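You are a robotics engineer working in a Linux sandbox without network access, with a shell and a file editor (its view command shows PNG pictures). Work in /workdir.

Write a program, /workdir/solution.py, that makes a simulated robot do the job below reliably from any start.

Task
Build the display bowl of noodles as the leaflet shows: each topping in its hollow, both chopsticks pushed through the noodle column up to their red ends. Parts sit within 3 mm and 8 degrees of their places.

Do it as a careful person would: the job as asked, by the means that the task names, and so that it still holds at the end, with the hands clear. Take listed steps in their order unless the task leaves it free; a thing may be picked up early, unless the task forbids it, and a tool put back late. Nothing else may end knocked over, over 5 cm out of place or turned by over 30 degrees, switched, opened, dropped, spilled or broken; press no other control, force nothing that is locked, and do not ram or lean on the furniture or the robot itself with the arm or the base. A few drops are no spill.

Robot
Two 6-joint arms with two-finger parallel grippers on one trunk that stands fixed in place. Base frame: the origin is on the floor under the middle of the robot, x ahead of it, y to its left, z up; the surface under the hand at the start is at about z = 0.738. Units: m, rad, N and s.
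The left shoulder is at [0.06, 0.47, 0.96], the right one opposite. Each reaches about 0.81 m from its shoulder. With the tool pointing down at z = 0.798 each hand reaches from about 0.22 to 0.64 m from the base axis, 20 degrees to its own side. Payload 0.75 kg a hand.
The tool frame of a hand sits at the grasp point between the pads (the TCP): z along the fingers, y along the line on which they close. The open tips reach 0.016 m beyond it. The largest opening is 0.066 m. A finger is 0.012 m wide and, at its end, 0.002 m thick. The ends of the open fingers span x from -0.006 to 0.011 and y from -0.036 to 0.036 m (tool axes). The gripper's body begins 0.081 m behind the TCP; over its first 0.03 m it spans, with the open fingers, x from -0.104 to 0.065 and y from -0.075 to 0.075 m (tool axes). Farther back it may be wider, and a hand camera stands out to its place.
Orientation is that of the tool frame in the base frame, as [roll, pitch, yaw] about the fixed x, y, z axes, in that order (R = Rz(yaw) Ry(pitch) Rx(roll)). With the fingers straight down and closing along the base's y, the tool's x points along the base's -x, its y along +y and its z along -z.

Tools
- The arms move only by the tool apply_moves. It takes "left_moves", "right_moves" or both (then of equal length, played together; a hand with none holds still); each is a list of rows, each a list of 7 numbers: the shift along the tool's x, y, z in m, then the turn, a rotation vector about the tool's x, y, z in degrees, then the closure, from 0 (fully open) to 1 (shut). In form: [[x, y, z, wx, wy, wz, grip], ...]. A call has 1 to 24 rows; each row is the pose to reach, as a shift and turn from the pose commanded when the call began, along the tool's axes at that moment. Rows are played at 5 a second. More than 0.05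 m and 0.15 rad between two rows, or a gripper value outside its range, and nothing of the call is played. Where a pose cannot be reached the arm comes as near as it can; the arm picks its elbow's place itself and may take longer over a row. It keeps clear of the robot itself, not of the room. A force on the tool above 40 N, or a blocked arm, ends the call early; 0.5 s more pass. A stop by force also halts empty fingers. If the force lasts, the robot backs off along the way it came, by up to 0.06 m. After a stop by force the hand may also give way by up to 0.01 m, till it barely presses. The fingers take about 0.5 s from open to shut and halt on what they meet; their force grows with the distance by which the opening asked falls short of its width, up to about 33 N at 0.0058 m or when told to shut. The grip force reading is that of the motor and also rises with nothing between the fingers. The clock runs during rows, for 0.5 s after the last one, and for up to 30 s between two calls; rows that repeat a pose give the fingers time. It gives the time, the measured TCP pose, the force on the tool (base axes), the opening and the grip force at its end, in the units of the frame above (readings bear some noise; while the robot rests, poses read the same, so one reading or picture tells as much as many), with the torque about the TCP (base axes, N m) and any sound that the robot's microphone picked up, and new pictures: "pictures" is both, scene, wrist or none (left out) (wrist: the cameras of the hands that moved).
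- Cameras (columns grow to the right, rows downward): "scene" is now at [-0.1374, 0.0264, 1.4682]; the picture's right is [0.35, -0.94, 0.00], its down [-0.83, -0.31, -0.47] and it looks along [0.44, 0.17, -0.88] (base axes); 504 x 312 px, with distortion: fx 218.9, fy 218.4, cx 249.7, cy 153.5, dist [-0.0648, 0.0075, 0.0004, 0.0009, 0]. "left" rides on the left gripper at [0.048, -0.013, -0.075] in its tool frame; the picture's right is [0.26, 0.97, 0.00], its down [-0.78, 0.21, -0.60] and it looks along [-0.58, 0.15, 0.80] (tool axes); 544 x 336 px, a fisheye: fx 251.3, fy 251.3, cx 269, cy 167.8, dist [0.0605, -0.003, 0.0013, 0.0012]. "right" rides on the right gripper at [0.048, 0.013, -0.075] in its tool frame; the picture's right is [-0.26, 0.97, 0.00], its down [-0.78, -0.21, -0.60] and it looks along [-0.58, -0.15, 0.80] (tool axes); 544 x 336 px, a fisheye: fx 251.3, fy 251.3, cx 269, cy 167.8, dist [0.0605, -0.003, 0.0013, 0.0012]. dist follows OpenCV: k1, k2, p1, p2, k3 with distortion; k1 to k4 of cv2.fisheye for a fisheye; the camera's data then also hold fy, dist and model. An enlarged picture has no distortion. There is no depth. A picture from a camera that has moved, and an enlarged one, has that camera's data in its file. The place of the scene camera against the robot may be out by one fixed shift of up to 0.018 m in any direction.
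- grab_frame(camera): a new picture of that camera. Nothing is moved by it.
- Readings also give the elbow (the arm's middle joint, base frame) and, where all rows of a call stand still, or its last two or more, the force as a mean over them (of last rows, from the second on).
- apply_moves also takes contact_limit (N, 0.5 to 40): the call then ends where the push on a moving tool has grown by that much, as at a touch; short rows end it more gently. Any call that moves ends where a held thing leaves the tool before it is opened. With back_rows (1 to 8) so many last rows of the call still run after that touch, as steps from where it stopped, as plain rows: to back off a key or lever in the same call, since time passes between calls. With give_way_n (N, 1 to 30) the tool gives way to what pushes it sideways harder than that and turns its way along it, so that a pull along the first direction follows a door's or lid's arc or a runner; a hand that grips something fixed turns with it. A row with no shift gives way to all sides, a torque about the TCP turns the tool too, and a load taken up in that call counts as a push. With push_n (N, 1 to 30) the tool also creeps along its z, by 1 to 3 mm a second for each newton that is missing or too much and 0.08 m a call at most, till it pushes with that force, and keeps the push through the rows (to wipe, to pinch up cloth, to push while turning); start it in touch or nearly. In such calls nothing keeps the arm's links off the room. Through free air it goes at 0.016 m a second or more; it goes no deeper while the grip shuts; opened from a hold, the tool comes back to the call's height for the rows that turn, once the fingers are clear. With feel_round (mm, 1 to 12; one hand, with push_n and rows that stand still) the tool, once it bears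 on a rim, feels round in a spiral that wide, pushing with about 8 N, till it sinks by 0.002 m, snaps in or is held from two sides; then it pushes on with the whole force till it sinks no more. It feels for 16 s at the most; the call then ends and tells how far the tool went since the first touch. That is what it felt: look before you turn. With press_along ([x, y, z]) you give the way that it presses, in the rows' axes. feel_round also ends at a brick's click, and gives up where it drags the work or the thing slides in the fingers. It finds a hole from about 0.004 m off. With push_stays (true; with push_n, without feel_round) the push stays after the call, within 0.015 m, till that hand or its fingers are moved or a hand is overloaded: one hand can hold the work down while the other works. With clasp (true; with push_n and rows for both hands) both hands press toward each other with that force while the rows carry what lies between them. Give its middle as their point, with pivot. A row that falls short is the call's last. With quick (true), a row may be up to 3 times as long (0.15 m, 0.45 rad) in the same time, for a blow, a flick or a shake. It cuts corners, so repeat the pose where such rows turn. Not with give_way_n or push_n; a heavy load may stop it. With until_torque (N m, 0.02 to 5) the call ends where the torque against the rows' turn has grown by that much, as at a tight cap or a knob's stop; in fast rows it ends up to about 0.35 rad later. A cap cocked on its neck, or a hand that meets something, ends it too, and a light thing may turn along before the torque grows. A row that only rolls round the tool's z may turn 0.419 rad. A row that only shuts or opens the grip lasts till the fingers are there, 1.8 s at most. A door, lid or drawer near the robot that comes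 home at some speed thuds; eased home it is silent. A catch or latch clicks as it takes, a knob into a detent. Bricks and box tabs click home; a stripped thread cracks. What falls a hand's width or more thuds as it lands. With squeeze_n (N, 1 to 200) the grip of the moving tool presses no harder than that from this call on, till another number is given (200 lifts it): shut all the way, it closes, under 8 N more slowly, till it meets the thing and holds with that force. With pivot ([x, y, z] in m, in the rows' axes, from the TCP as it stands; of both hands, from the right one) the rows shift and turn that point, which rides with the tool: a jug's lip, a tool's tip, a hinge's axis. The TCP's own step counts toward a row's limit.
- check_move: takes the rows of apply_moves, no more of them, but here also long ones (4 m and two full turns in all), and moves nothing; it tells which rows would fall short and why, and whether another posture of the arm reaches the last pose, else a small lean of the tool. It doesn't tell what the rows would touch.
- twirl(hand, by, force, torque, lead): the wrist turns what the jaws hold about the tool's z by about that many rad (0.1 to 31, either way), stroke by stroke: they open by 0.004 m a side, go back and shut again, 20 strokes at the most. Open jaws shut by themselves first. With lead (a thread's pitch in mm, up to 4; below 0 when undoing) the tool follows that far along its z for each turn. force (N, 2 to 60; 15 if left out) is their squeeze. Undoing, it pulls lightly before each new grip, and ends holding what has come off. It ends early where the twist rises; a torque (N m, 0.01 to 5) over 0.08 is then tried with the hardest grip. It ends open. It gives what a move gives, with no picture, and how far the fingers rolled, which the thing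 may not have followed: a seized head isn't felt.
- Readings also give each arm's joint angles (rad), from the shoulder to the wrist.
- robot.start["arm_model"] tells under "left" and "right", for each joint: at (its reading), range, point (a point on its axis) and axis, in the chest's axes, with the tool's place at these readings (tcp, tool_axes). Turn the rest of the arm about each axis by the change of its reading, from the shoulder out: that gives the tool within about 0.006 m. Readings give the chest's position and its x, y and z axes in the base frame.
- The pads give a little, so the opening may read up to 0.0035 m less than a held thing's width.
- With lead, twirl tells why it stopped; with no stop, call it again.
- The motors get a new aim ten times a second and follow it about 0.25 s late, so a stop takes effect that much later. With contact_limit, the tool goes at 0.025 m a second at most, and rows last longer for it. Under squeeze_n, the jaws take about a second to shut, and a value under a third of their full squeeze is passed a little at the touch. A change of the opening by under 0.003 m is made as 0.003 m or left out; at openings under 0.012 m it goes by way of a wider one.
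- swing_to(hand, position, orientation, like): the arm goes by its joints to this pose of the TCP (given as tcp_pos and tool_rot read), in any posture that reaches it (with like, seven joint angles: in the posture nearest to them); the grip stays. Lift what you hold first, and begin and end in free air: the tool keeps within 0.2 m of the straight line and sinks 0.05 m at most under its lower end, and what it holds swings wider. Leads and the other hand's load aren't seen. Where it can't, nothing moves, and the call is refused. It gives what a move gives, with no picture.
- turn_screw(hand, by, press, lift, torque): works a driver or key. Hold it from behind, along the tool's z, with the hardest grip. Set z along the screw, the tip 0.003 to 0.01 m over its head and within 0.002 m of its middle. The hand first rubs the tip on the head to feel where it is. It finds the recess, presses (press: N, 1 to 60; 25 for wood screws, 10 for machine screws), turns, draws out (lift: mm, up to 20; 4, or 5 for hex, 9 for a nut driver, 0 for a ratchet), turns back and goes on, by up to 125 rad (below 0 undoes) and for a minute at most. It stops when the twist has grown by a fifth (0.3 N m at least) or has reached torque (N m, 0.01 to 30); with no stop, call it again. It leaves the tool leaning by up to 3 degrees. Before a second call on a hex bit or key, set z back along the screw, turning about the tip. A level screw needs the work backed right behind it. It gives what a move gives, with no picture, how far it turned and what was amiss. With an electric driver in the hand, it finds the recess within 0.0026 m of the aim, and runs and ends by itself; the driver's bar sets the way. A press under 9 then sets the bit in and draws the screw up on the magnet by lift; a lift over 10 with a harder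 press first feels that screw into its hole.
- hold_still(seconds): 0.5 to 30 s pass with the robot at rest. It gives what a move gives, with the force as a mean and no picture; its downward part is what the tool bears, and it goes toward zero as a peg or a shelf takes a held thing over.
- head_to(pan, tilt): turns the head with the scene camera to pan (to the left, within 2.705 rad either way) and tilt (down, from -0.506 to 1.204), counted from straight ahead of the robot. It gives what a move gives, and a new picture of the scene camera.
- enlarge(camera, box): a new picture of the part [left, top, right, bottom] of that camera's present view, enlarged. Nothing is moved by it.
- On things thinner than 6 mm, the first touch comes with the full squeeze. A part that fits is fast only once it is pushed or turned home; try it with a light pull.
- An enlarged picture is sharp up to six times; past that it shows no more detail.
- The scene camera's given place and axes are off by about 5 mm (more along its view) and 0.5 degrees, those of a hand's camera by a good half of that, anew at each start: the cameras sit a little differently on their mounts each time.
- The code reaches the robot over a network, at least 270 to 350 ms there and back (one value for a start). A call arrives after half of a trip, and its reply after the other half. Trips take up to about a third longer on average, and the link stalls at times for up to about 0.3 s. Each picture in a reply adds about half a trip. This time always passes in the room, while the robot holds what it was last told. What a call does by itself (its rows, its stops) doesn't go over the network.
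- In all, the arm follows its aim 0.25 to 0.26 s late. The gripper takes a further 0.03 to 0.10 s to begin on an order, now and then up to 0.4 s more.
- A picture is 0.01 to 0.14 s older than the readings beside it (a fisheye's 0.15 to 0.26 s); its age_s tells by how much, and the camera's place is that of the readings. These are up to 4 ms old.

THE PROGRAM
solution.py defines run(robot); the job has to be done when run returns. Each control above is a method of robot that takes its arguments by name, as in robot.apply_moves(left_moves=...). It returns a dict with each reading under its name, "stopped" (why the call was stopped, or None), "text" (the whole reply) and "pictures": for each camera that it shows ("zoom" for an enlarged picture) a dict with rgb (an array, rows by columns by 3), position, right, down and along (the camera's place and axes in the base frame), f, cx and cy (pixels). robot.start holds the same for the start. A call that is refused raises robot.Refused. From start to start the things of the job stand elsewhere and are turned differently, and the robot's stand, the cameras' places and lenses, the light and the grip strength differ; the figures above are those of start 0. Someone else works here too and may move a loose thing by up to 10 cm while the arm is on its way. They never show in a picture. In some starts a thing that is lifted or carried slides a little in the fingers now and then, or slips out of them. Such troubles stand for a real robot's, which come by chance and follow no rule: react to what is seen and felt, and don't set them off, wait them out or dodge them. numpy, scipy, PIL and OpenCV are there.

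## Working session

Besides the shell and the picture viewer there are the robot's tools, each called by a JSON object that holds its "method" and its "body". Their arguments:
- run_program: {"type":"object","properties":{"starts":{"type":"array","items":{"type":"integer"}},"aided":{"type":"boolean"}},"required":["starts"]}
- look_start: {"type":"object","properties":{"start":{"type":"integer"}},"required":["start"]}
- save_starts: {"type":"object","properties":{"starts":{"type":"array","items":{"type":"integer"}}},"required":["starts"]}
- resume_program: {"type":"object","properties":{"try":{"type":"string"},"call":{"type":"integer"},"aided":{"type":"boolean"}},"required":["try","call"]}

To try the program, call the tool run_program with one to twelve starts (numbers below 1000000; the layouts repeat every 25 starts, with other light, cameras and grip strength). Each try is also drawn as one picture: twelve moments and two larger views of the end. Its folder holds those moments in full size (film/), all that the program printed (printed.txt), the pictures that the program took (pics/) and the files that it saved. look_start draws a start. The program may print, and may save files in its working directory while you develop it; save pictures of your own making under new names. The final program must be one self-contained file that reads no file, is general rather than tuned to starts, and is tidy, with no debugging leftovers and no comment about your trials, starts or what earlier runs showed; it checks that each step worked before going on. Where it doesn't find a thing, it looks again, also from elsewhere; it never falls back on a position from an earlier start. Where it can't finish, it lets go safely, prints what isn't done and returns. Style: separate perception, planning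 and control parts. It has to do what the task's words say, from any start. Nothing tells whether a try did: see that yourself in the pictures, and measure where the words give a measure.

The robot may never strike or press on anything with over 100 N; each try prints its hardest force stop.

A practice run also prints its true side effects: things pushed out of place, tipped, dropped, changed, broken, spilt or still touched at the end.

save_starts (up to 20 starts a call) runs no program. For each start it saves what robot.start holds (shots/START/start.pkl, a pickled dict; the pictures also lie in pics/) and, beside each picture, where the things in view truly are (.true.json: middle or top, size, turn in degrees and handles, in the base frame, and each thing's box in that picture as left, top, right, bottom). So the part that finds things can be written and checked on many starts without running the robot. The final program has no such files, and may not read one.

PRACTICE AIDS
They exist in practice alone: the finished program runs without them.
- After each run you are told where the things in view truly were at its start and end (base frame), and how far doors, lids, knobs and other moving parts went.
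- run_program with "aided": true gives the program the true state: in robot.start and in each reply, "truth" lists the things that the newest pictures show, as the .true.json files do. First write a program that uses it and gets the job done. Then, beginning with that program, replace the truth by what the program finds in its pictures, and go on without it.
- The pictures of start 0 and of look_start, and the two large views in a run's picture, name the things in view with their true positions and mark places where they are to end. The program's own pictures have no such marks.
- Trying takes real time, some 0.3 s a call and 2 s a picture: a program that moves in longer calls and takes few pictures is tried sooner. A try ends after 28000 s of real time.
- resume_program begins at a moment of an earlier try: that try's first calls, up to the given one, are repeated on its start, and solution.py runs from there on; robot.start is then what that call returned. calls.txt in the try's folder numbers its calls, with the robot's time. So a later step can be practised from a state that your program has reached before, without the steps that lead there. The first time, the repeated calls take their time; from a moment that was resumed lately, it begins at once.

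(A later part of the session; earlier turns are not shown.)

View /tmp/m.png

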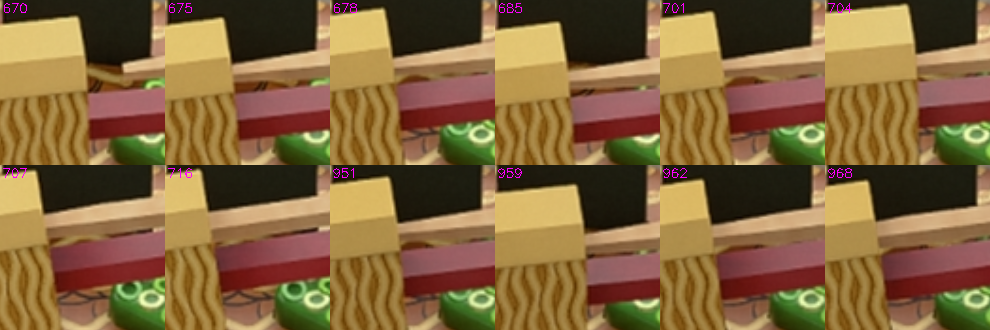

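```bash
cd /workdir && wc -l src/*.py
```

```text
    28 src/00_head.py
   195 src/10_geometry.py
    53 src/15_shape.py
   243 src/20_kit.py
    72 src/25_kinematics.py
    45 src/26_hand.py
    75 src/27_calibration.py
   143 src/28_scene.py
   124 src/30_view.py
   143 src/32_edges.py
   163 src/34_bowl.py
   238 src/36_table.py
   136 src/37_fallen.py
   254 src/38_eyes.py
   133 src/40_room.py
   255 src/42_transfers.py
    86 src/44_strokes.py
    55 src/46_entries.py
   161 src/50_arm.py
   390 src/55_hands.py
   152 src/60_job.py
    14 src/90_run.py
  3158 total
```

```bash
cd /workdir && cat src/46_entries.py && cat src/55_hands.py
```

```text
# ======================================================================================
# Planning: the last millimetres into a hollow or a hole
# ======================================================================================

COLUMN_LEAN = 4 * DEG


def entry_poses(seat, outward, attempt):
    """Poses about a hollow's mouth that dip a part's low side in, draw it to the wall and set it upright."""
    kind = seat.kind
    low = outward[:2] * (-1) ** attempt
    low = np.sign(low) if len(kind.outline) <= 8 else unit(low)
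    slope = np.clip(unit(low) * 1.2 / np.abs(kind.outline).max(0), -0.06, 0.06)
    stages = [(-1.2, 4.5, 1), (-1.2, 1.5, 1), (-1.2, -1, 1), (-1.2, -2.5, 1), (1.0, -2.5, 1), (2.5, -2.5, 1), (-0.5, -3, 1),
              (2.0, -3.5, 1), (1.5, -4.5, 0.5), (0.5, -6, 0), (0, -8, 0)]
    return [pose_of(np.r_[low * ahead, height] * MM, turn(np.r_[-slope[1], slope[0], 0] * share)) for ahead, height, share in stages]


def is_threaded(seat, column, stick):
    """Whether a chopstick lies in a hole of the column."""
    pose = inverse(column @ seat.mouth) @ stick
    return pose[0, 3] < 0 and pose[0, 0] > 0.98 and length(pose[1:3, 3]) < 12 * MM


def probing_poses(seat, column, attempt):
    """A chopstick's poses just before and just inside its hole, about the column's home."""
    aside = np.roll(heading(2.4 * attempt - 3.6), 1) * min(attempt, 2.5) * MM + UP * 0.3 * MM
    if tilt_of(column) < 0.7 * DEG:
        hole = moved(seat.mouth, seat.lead)
        aside += moved(column, hole) - hole
    return [shifted(seat.at(depth * MM), aside) for depth in (-3.5, 4.5)]


def feeling_poses(seat, attempt):
    """A chopstick's poses that rub its tip round on the column, which leans on it and so drops over it at the hole."""
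    shares = np.arange(1, 25) / 24
    radii = min(4 + attempt / 3, 5.5) * MM * np.sin(np.pi * shares)
    return [shifted(seat.at(4.5 * MM), radius * np.roll(heading(4 * np.pi * share + attempt), 1))
            for share, radius in zip(shares, radii)]


def threading_poses(seat, depth, stalls):
    """A chopstick's poses for its next step, about the column's home.

    The least push leans the column against its socket, and the chopstick binds unless it
    follows the leaning hole. Where it has stalled, it is worked round on its way.
    """
    goal = min(depth + (5 if stalls else 12) * MM, seat.depth + (3 + stalls) * MM)
    hole, poses = pose_of(UP * seat.mouth[2, 3]), []
    for share in np.arange(1, 13) / 12 if stalls else [1]:
        now = depth + (goal - depth) * share
        lean = COLUMN_LEAN * np.clip(now / (35 * MM), 0, 1)
        wiggle = 1.5 * DEG * np.sin(np.pi * share) * np.roll(heading(4 * np.pi * share), 1)
        poses.append(leaning(COLUMN, [0, -lean, 0]) @ hole @ pose_of(rotation=turn(wiggle)) @ inverse(hole) @ seat.at(now))
    return poses
# ======================================================================================
# Control: both hands, guided by their cameras
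# ======================================================================================

STILL_BOWL_ERROR = [0.6 * MM] * 3 + [0.2 * DEG] * 3
BOWL_ERROR = [2 * MM, 2 * MM, 0.6 * MM, 0.2 * DEG, 0.2 * DEG, 1 * DEG]
PART_ERROR = [2 * MM, 2 * MM, 2 * MM, 1.5 * DEG, 1.5 * DEG, 1e3]


class Hands:
    """Takes, puts down and seats parts, and keeps the scene and the arms' models up to date."""

    def __init__(self, robot):
        self.arms = {side: Arm(robot, side) for side in SIDES}
        self.models = {side: arm.model for side, arm in self.arms.items()}
        self.eyes = {side: HandEye(robot, arm) for side, arm in self.arms.items()}
        self.head = Head(robot)
        self.scene = self.head.first_look()
        self.calibration = Calibration(self.models, self.head.pose[:3, 3])
        self.side = SIDES[0]
        self.held = self.origin = None

    @property
    def arm(self):
        return self.arms[self.side]

    @property
    def eye(self):
        return self.eyes[self.side]

    @property
    def part(self):
        """The pose of the held part."""
        return self.arm.tool @ self.held.pose

    def carrying(self, pose):
        """The tool's pose at which the held part has a pose."""
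        return pose @ inverse(self.held.pose)

    def use(self, side):
        """Goes on with a hand, once the other one is out of the way."""
        if side != self.side:
            self.park()
        self.side = side

    def park(self):
        if not self.arm.parked:
            self.travel(park_pose(self.side), 25 * MM)
            self.arm.parked = True

    def travel(self, goal, margin=14 * MM):
        """Takes the hand over all obstacles to a goal."""
        arm, size = self.arm, round(self.arm.opening / MM)
        points = [hand_points(self.side, size), fingertip_points(size)[::5]]
        if self.held is not None:
            points.append(moved(self.held.pose, self.held.kind.shape.skin))
        arm.follow(travel_path(arm.model, arm.joints, goal, table_relief(self.scene, margin), np.vstack(points), margin + 10 * MM))

    def calibrate(self, side):
        """Looks at the bowl from several sides to learn an arm's errors."""
        self.use(side)
        self.calibration.forget(side)
        eye, scene, bowl = self.eye, self.scene, self.scene.bowl
        fingers_found, sightings = False, 0
        for goal in varied_viewpoints(self.arm.model, table_relief(scene, 35 * MM), bowl[:3, 3], 8):
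            self.travel(goal, 45 * MM)
            fingers_found = fingers_found or eye.find_fingers()
            view = eye.look(moved(bowl, at_height(ring(NOODLE_RADIUS), 0)))
            fit = eye.find_bowl(view, self.head.noodles, scene, 25 * MM if sightings else 45 * MM)
            if fit is None:
                continue
            self.sight(view, fit.pose, bowl, STILL_BOWL_ERROR)
            sightings += 1
            if fingers_found and sightings >= 4 and length((fit.pose - bowl)[:3, 3]) < 5 * MM:
                break
        else:
            raise Trouble(f'the {side} camera does not show the bowl and the fingers')
        self.park()
        self.head.find_bowl(scene)
        if apart(bowl, scene.bowl, NOODLE_RADIUS) > 2 * MM:
            raise Trouble('the bowl has moved')

    def sight(self, view, seen, known, error):
        """Lets a sighting improve the arm's model; gives what was seen as the new model has it."""
        sighting = self.eye.sighting(view, seen, known, error)
        self.calibration.add(sighting)
        view.pose = self.arm.model.camera(sighting.joints)
        return view.pose @ sighting.in_camera

    def tour(self, target, count=1):
        """Brings the hand that sees a target best to so many viewpoints, one by one."""
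        side, tools = viewpoints_around(self.models, table_relief(self.scene, 25 * MM), target, count)
        for tool in tools:
            self.use(side)
            self.arm.open_to(FULL_OPENING)
            self.travel(tool, 30 * MM)
            yield self.eye

    def inspect(self, target):
        """Looks from near what lies on the table around a target; gives the charts of it."""
        scene, charts = self.scene, []
        for view in [eye.look(target + at_height(ring(0.13), 0)) for eye in self.tour(target)]:
            with suppress(Trouble):
                charts.append(TableMap(view, scene.table, scene.top, scene.solids(), from_near=True))
                update_scene(scene, charts[-1])
        return charts

    def examine(self, suspect):
        """Looks from three sides whether a part is where it is suspected, and how it lies."""
        scene, reach = self.scene, min(suspect.kind.shape.radius, 45 * MM) + 30 * MM
        scene.loose = [thing for thing in scene.loose if thing is not suspect] + [suspect]
        around = np.vstack([bounds(suspect.kind.shape, suspect.pose, 20 * MM), suspect.middle + at_height(ring(reach), 0)])
        views = [eye.look(around) for eye in self.tour(suspect.middle, 3)]
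        fit = find_fallen(views, suspect, scene) if views else Fit(suspect.pose, 0.0)
        if fit.support > 0.55:
            suspect.pose = shifted(fit.pose, UP * max(scene.table - Thing(suspect.kind, fit.pose).corners[:, 2].min(), 0))
        else:
            scene.loose.remove(suspect)
            scene.cleared.append(suspect)

    def approach(self, transfer):
        """Brings a hand over a part and finds exactly how the part lies."""
        self.use(transfer.side)
        thing = transfer.thing
        self.arm.open_to(transfer.opening)
        self.travel(shifted(transfer.grasp, transfer.way * thing.hover))
        view = self.eye.look(bounds(thing.kind.shape, thing.pose, 14 * MM))
        fit = self.eye.find_lying(view, thing, self.scene, 16 * MM)
        if fit.support < 0.5:
            self.scene.doubtful.append(thing)
            raise Trouble(f'the {thing.kind.name} is not where it was')
        seen = self.sight(view, fit.pose @ thing.level, pose_of(thing.middle), PART_ERROR)
        thing.pose = shifted(seen, UP * (thing.middle[2] - seen[2, 3]) / 2) @ inverse(thing.level)
        if not thing.leans:
            thing.pose = thing.turned(lean_of(thing.pose))

    def pick(self, transfer):
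        """Takes hold of the part that the hand is over."""
        arm, scene, thing, grasp = self.arm, self.scene, transfer.thing, transfer.grasp
        above = shifted(grasp, transfer.way * (thing.hover - 12 * MM))
        arm.open_to(transfer.opening)
        if length(turn_vector(grasp @ inverse(arm.tool))) > 15 * DEG:
            self.travel(above)
        arm.settle(above, PAD, 2 * MM, 15 * MM)
        floor = Relief(scene.solids([thing]), scene.table, grasp[:3, 3], 0.07, 1 * MM, 0)
        lift = np.clip(floor.lift(grasp, fingertip_points(round(transfer.opening / MM))) - 1 * MM, 0, 4 * MM)
        if not arm.lower_to(shifted(grasp, UP * lift), transfer.way):
            raise Trouble(f'the fingers met something at the {thing.kind.name}')
        short = (inverse(grasp) @ arm.tool)[:3, 3] * [1, 0, 1]
        arm.shut()
        if abs(arm.opening - transfer.hold.width + 1 * MM) > min(3 * MM, transfer.hold.width / 2):
            raise Trouble(f'the fingers did not get the {thing.kind.name}')
        scene.loose.remove(thing)
        self.held, self.origin = Thing(thing.kind, inverse(transfer.hold.tool @ pose_of(short))), thing.pose @ transfer.bank

    def look_at_held(self, *around):
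        """A view of the part in the fingers, and of some points around it."""
        kind = self.held.kind
        near = np.minimum(kind.shape.corners, [kind.grip_at[0] + 50 * MM, np.inf, kind.grip_at[1] + 12 * MM])
        return self.eye.look(np.vstack([moved(self.part, box_corners(near.min(0) - 5 * MM, near.max(0) + 5 * MM)), *around]))

    def find_held(self, views):
        """Notes how the part sits in the fingers."""
        part = Thing(self.held.kind, self.part)
        fit = self.eye.find_held(views, part.kind, part.pose, 4 * MM, self.scene.screen(part))
        if fit.support < 0.35:
            raise Trouble(f'the {part.kind.name} does not show in the fingers')
        self.held.pose = inverse(self.arm.tool) @ fit.pose

    def bowl_in(self, view, things):
        """The bowl's pose as a view of the hand's camera, or else a wider one, shows it past some things."""
        fit = self.eye.find_bowl(view, self.head.noodles, self.scene, 3.5 * MM, things, True)
        if fit is None:
            view = self.eye.look(moved(self.scene.bowl, at_height(ring(NOODLE_RADIUS), 0)))
        for reach in (3.5 * MM, 10 * MM, 30 * MM):
            fit = fit or self.eye.find_bowl(view, self.head.noodles, self.scene, reach, things, True)
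        if fit is None:
            raise Trouble('the bowl is not where it was')
        return fit.pose

    def surface_around(self, pose):
        return np.r_[pose[:2, 3], self.scene.bowl[2, 3]] + at_height(ring(55 * MM), 0)

    def let_go(self):
        """Opens the fingers and lifts them clear; gives the part as it was left."""
        arm = self.arm
        arm.relax()
        thing, self.held = Thing(self.held.kind, self.part), None
        arm.open_to(release_opening(arm.opening + 1 * MM))
        arm.line([shifted(arm.tool, way_out(arm.tool) * (thing.hover - 5 * MM))])
        return thing

    def put_down(self, goal):
        self.travel(self.carrying(shifted(goal, UP * 20 * MM)))
        with suppress(Trouble):
            self.find_held([self.look_at_held()])
        self.arm.settle(self.carrying(shifted(goal, UP * 16 * MM)), self.held.pose[:3, 3], 1 * MM, 3 * MM, 3)
        self.arm.line([self.carrying(shifted(goal, UP * z * MM)) for z in (6, -3)], 0.2, False)
        thing = self.let_go()
        thing.pose = shifted(goal, (thing.pose - goal)[:3, 3] * [1, 1, 0])
        self.scene.loose.append(thing)

    def free(self):
        """Puts back what the hand still holds, and parks it with its fingers open."""
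        arm = self.arm
        arm.relax()
        if self.held and arm.opening > 1.5 * MM:
            with suppress(Trouble):
                self.put_down(self.origin)
        if self.held:
            self.scene.lost[self.held.kind], self.held = self.part[:3, 3], None
        if arm.grip == 1:
            arm.open_to(release_opening(arm.opening + 4 * MM))
        self.park()

    def look_at_hollow(self, seat):
        """Finds the held part and the bowl under it; gives the pose of the hollow's mouth."""
        scene = self.scene
        view = self.look_at_held(self.surface_around(self.part))
        self.find_held([view])
        bowl = self.bowl_in(view, [Thing(seat.kind, self.part)])
        if apart(bowl, scene.bowl, NOODLE_RADIUS) < 3 * MM:
            bowl = self.sight(view, bowl, scene.bowl, BOWL_ERROR)
        else:
            scene.move_bowl(bowl)
        return replace(scene, bowl=bowl).host_of(seat) @ seat.mouth

    def feel_edge(self, mouth):
        """Sets the held part on the edge of its hollow; gives the mouth, moved along the line of sight to that height."""
        arm, edge = self.arm, mouth @ pose_of(np.array([3.5, 3.5, 0]) * MM)
        arm.line([self.carrying(shifted(edge, UP * 7 * MM))], 0.3)
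        arm.press([self.carrying(shifted(edge, UP * z * MM)) for z in (4, 1, -1.5, -3.5, -3.5)])
        height, sight = (self.part - mouth)[2, 3], (arm.model.camera(arm.joints) - self.part)[:3, 3]
        arm.line([self.carrying(shifted(edge, UP * 8 * MM))], 0.3)
        return shifted(mouth, sight / max(sight[2], 0.6 * length(sight)) * np.clip(height, -1 * MM, 4 * MM))

    def enter(self, seat, mouth, attempt):
        """Tries to work the held part into a hollow's mouth; tells whether it sank."""
        arm = self.arm
        outward = unit((mouth[:3, 3] - SHOULDER[self.side]) * [1, 1, 0]) @ mouth[:3, :3]
        first, *others = [self.carrying(mouth @ pose) for pose in entry_poses(seat, outward, attempt)]
        arm.line([first], 0.3)
        arm.settle(first, self.held.pose[:3, 3], 0.8 * MM, 1.5 * MM, 3)
        arm.press(others)
        return (inverse(mouth) @ self.part)[2, 3] < (-2.5 if attempt else -3.8) * MM

    def insert(self, seat, goal):
        """Puts the held part into its hollow, and lets go."""
        arm = self.arm
        turned = inverse(self.scene.host_of(seat) @ seat.home) @ goal
        self.travel(self.carrying(shifted(goal, UP * (seat.depth + 22 * MM))))
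        for attempt in range(6):
            mouth = self.look_at_hollow(seat) @ turned
            if attempt:
                mouth = self.feel_edge(mouth)
            if self.enter(seat, mouth, attempt):
                break
            arm.line([shifted(arm.tool, UP * 12 * MM)])
        else:
            raise Trouble(f'the {seat.kind.name} does not go in')
        if seat.depth > 6 * MM:
            arm.line([self.carrying(mouth @ pose_of(-UP * (seat.depth + 5 * MM)))], 0.1, False)
        self.let_go()
        self.confirm(seat, self.scene.host_of(seat) @ seat.home @ turned)

    def look_in_bowl(self, thing):
        """A view of a thing in the bowl, with the camera placed by the noodles that it shows."""
        view = self.eye.look(np.vstack([bounds(thing.kind.shape, thing.pose, 5 * MM), self.surface_around(thing.pose)]))
        view.pose = self.scene.bowl @ inverse(self.bowl_in(view, [])) @ view.pose
        return view

    def confirm(self, seat, home):
        """Looks from two sides whether a part sits in its hollow; notes how it sits or else where it lies."""
        scene, arm = self.scene, self.arm
        thing = Thing(seat.kind, home)
        scene.seated.pop(seat, None)
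        scene.loose.append(thing)
        views = [self.look_in_bowl(thing)]
        self.travel(second_viewpoint(arm.model, table_relief(scene, 10 * MM), arm.tool, thing.middle), 8 * MM)
        views.append(self.look_in_bowl(thing))
        fit = find_seated(views, seat, home, scene.screen(thing)).unless(find_askew(views, thing, scene.screen(thing)))
        thing.pose = fit.pose
        if fit.support < 0.45 or not seat.holds(inverse(home) @ fit.pose):
            raise Trouble(f'the {seat.kind.name} does not sit in its hollow')
        scene.loose.remove(thing)
        scene.seated[seat] = inverse(scene.bowl) @ fit.pose

    def watch_column(self, seat):
        """The head's view of the column and a chopstick, and the column's pose in it."""
        arm, scene = self.arm, self.scene
        sticks = [Thing(CHOPSTICK, self.part)] if self.held else []
        points = [bounds(COLUMN.shape, scene.host_of(seat), 8 * MM), bounds(CHOPSTICK.shape, scene.host_of(seat) @ seat.home, 12 * MM)]
        view = self.head.look(np.vstack(points), [(solid, arm.tool) for solid in fingers(arm.opening) + hand_body(self.side)])
        if not self.head.track_bowl(view, scene, scene.bowl, 15 * MM, sticks):
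            raise Trouble('the bowl is not where it was')
        scene.seated[SOCKET] = inverse(scene.bowl) @ find_column(view, scene, sticks)
        return view, scene.host_of(seat)

    def look_at_hole(self, seat):
        """Finds the held chopstick and its hole, which the fingers hide from the hand's camera but not from the head.

        Gives the column's home and its pose, both as the hand has them.
        """
        near = self.look_at_held()
        bowl = self.bowl_in(near, [Thing(CHOPSTICK, self.part)])
        far, column = self.watch_column(seat)
        change = bowl @ inverse(self.scene.bowl)
        far.pose = change @ far.pose
        self.find_held([near, far])
        return bowl @ SOCKET.home, change @ column

    def feed(self, seat):
        """Works the held chopstick into its hole and on through it, with a look after each step."""
        arm, deepest, stalls = self.arm, -np.inf, 0
        while stalls < 9:
            home, column = self.look_at_hole(seat)
            depth = seat.depth_of(inverse(column) @ self.part)
            if depth > seat.depth - 0.8 * MM:
                return
            deepest, stalls = max(depth, deepest), (stalls + 1) * (depth < deepest + 2 * MM)
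            if depth > 1.5 * MM:
                arm.line([self.carrying(home @ pose) for pose in threading_poses(seat, depth, stalls)], 0.12, False)
            elif depth > -1.5 * MM and stalls % 2 == 0:
                arm.line([self.carrying(home @ pose) for pose in feeling_poses(seat, stalls)], 0.12, False)
            else:
                for pose, slack in zip(probing_poses(seat, inverse(home) @ column, stalls), (2 * MM, 1 * MM)):
                    arm.line([self.carrying(home @ pose)], 0.2)
                    arm.settle(self.carrying(home @ pose), moved(self.held.pose, seat.lead), 1.2 * slack, slack)
        raise Trouble('the chopstick does not go in')

    def thread(self, seat):
        """Pushes the held chopstick through the column and lets go, unless the hole would not bear it."""
        column = self.scene.host_of(seat)
        if not is_threaded(seat, column, self.part):
            self.travel(self.carrying(column @ seat.at(-25 * MM)))
            self.arm.line([self.carrying(column @ seat.at(-8 * MM))], 0.3)
        try:
            self.feed(seat)
        except Trouble:
            if seat.depth_of(inverse(self.scene.host_of(seat)) @ self.part) < 25 * MM:
                self.arm.line([self.carrying(self.part @ pose_of(seat.way * 40 * MM))], 0.12, False)
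                raise
        self.let_go()
        self.park()
        self.confirm_threaded(seat)

    def confirm_threaded(self, seat):
        """Looks whether a chopstick is in up to its red end; notes how it sits or else where it lies."""
        scene = self.scene
        view, column = self.watch_column(seat)
        scene.seated.pop(seat, None)
        fit = find_threaded(view, scene, column @ seat.home)
        if fit.support < 0.45:
            scene.lost[CHOPSTICK] = fit.pose[:3, 3]
            raise Trouble('the chopstick is not in the column')
        if seat.depth_of(inverse(column) @ fit.pose) < seat.depth - 1.3 * MM:
            scene.loose.append(Thing(CHOPSTICK, fit.pose))
            raise Trouble('the chopstick is not in up to its red end')
        scene.seated[seat] = inverse(scene.bowl) @ fit.pose

    def check_seats(self):
        """Looks whether the parts still sit in their places: with the head, and in doubt with a hand."""
        scene = self.scene
        self.park()
        view = self.head.find_bowl(scene)
        for seat in [seat for seat in SEATS if seat in scene.seated]:
            if seat.kind is CHOPSTICK:
                self.park()
                self.confirm_threaded(seat)
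            elif not shows_seated(view, scene, seat):
                home = scene.host_of(seat) @ seat.home
                for _ in self.tour(moved(home, seat.kind.shape.middle)):
                    self.confirm(seat, home @ seat.turn_of(inverse(home) @ scene.bowl @ scene.seated[seat]))

    def drag(self, stroke):
        """Takes the bowl by its rim and draws it along a stroke."""
        self.use(stroke.side)
        arm, tools = self.arm, stroke.poses @ stroke.tool
        arm.open_to(RIM_OPENING)
        self.travel(shifted(tools[0], UP * 35 * MM))
        if not arm.lower_to(tools[0]):
            raise Trouble('the fingers met something at the rim')
        arm.shut()
        if abs(arm.opening - RIM_WIDTH) > 5 * MM:
            raise Trouble('the fingers did not get the rim')
        self.scene.move_bowl(stroke.poses[-1])
        arm.line(tools[1:], 0.45, False)
        arm.relax()
        arm.open_to(RIM_OPENING)
        arm.line([shifted(arm.tool, UP * 35 * MM)])
```

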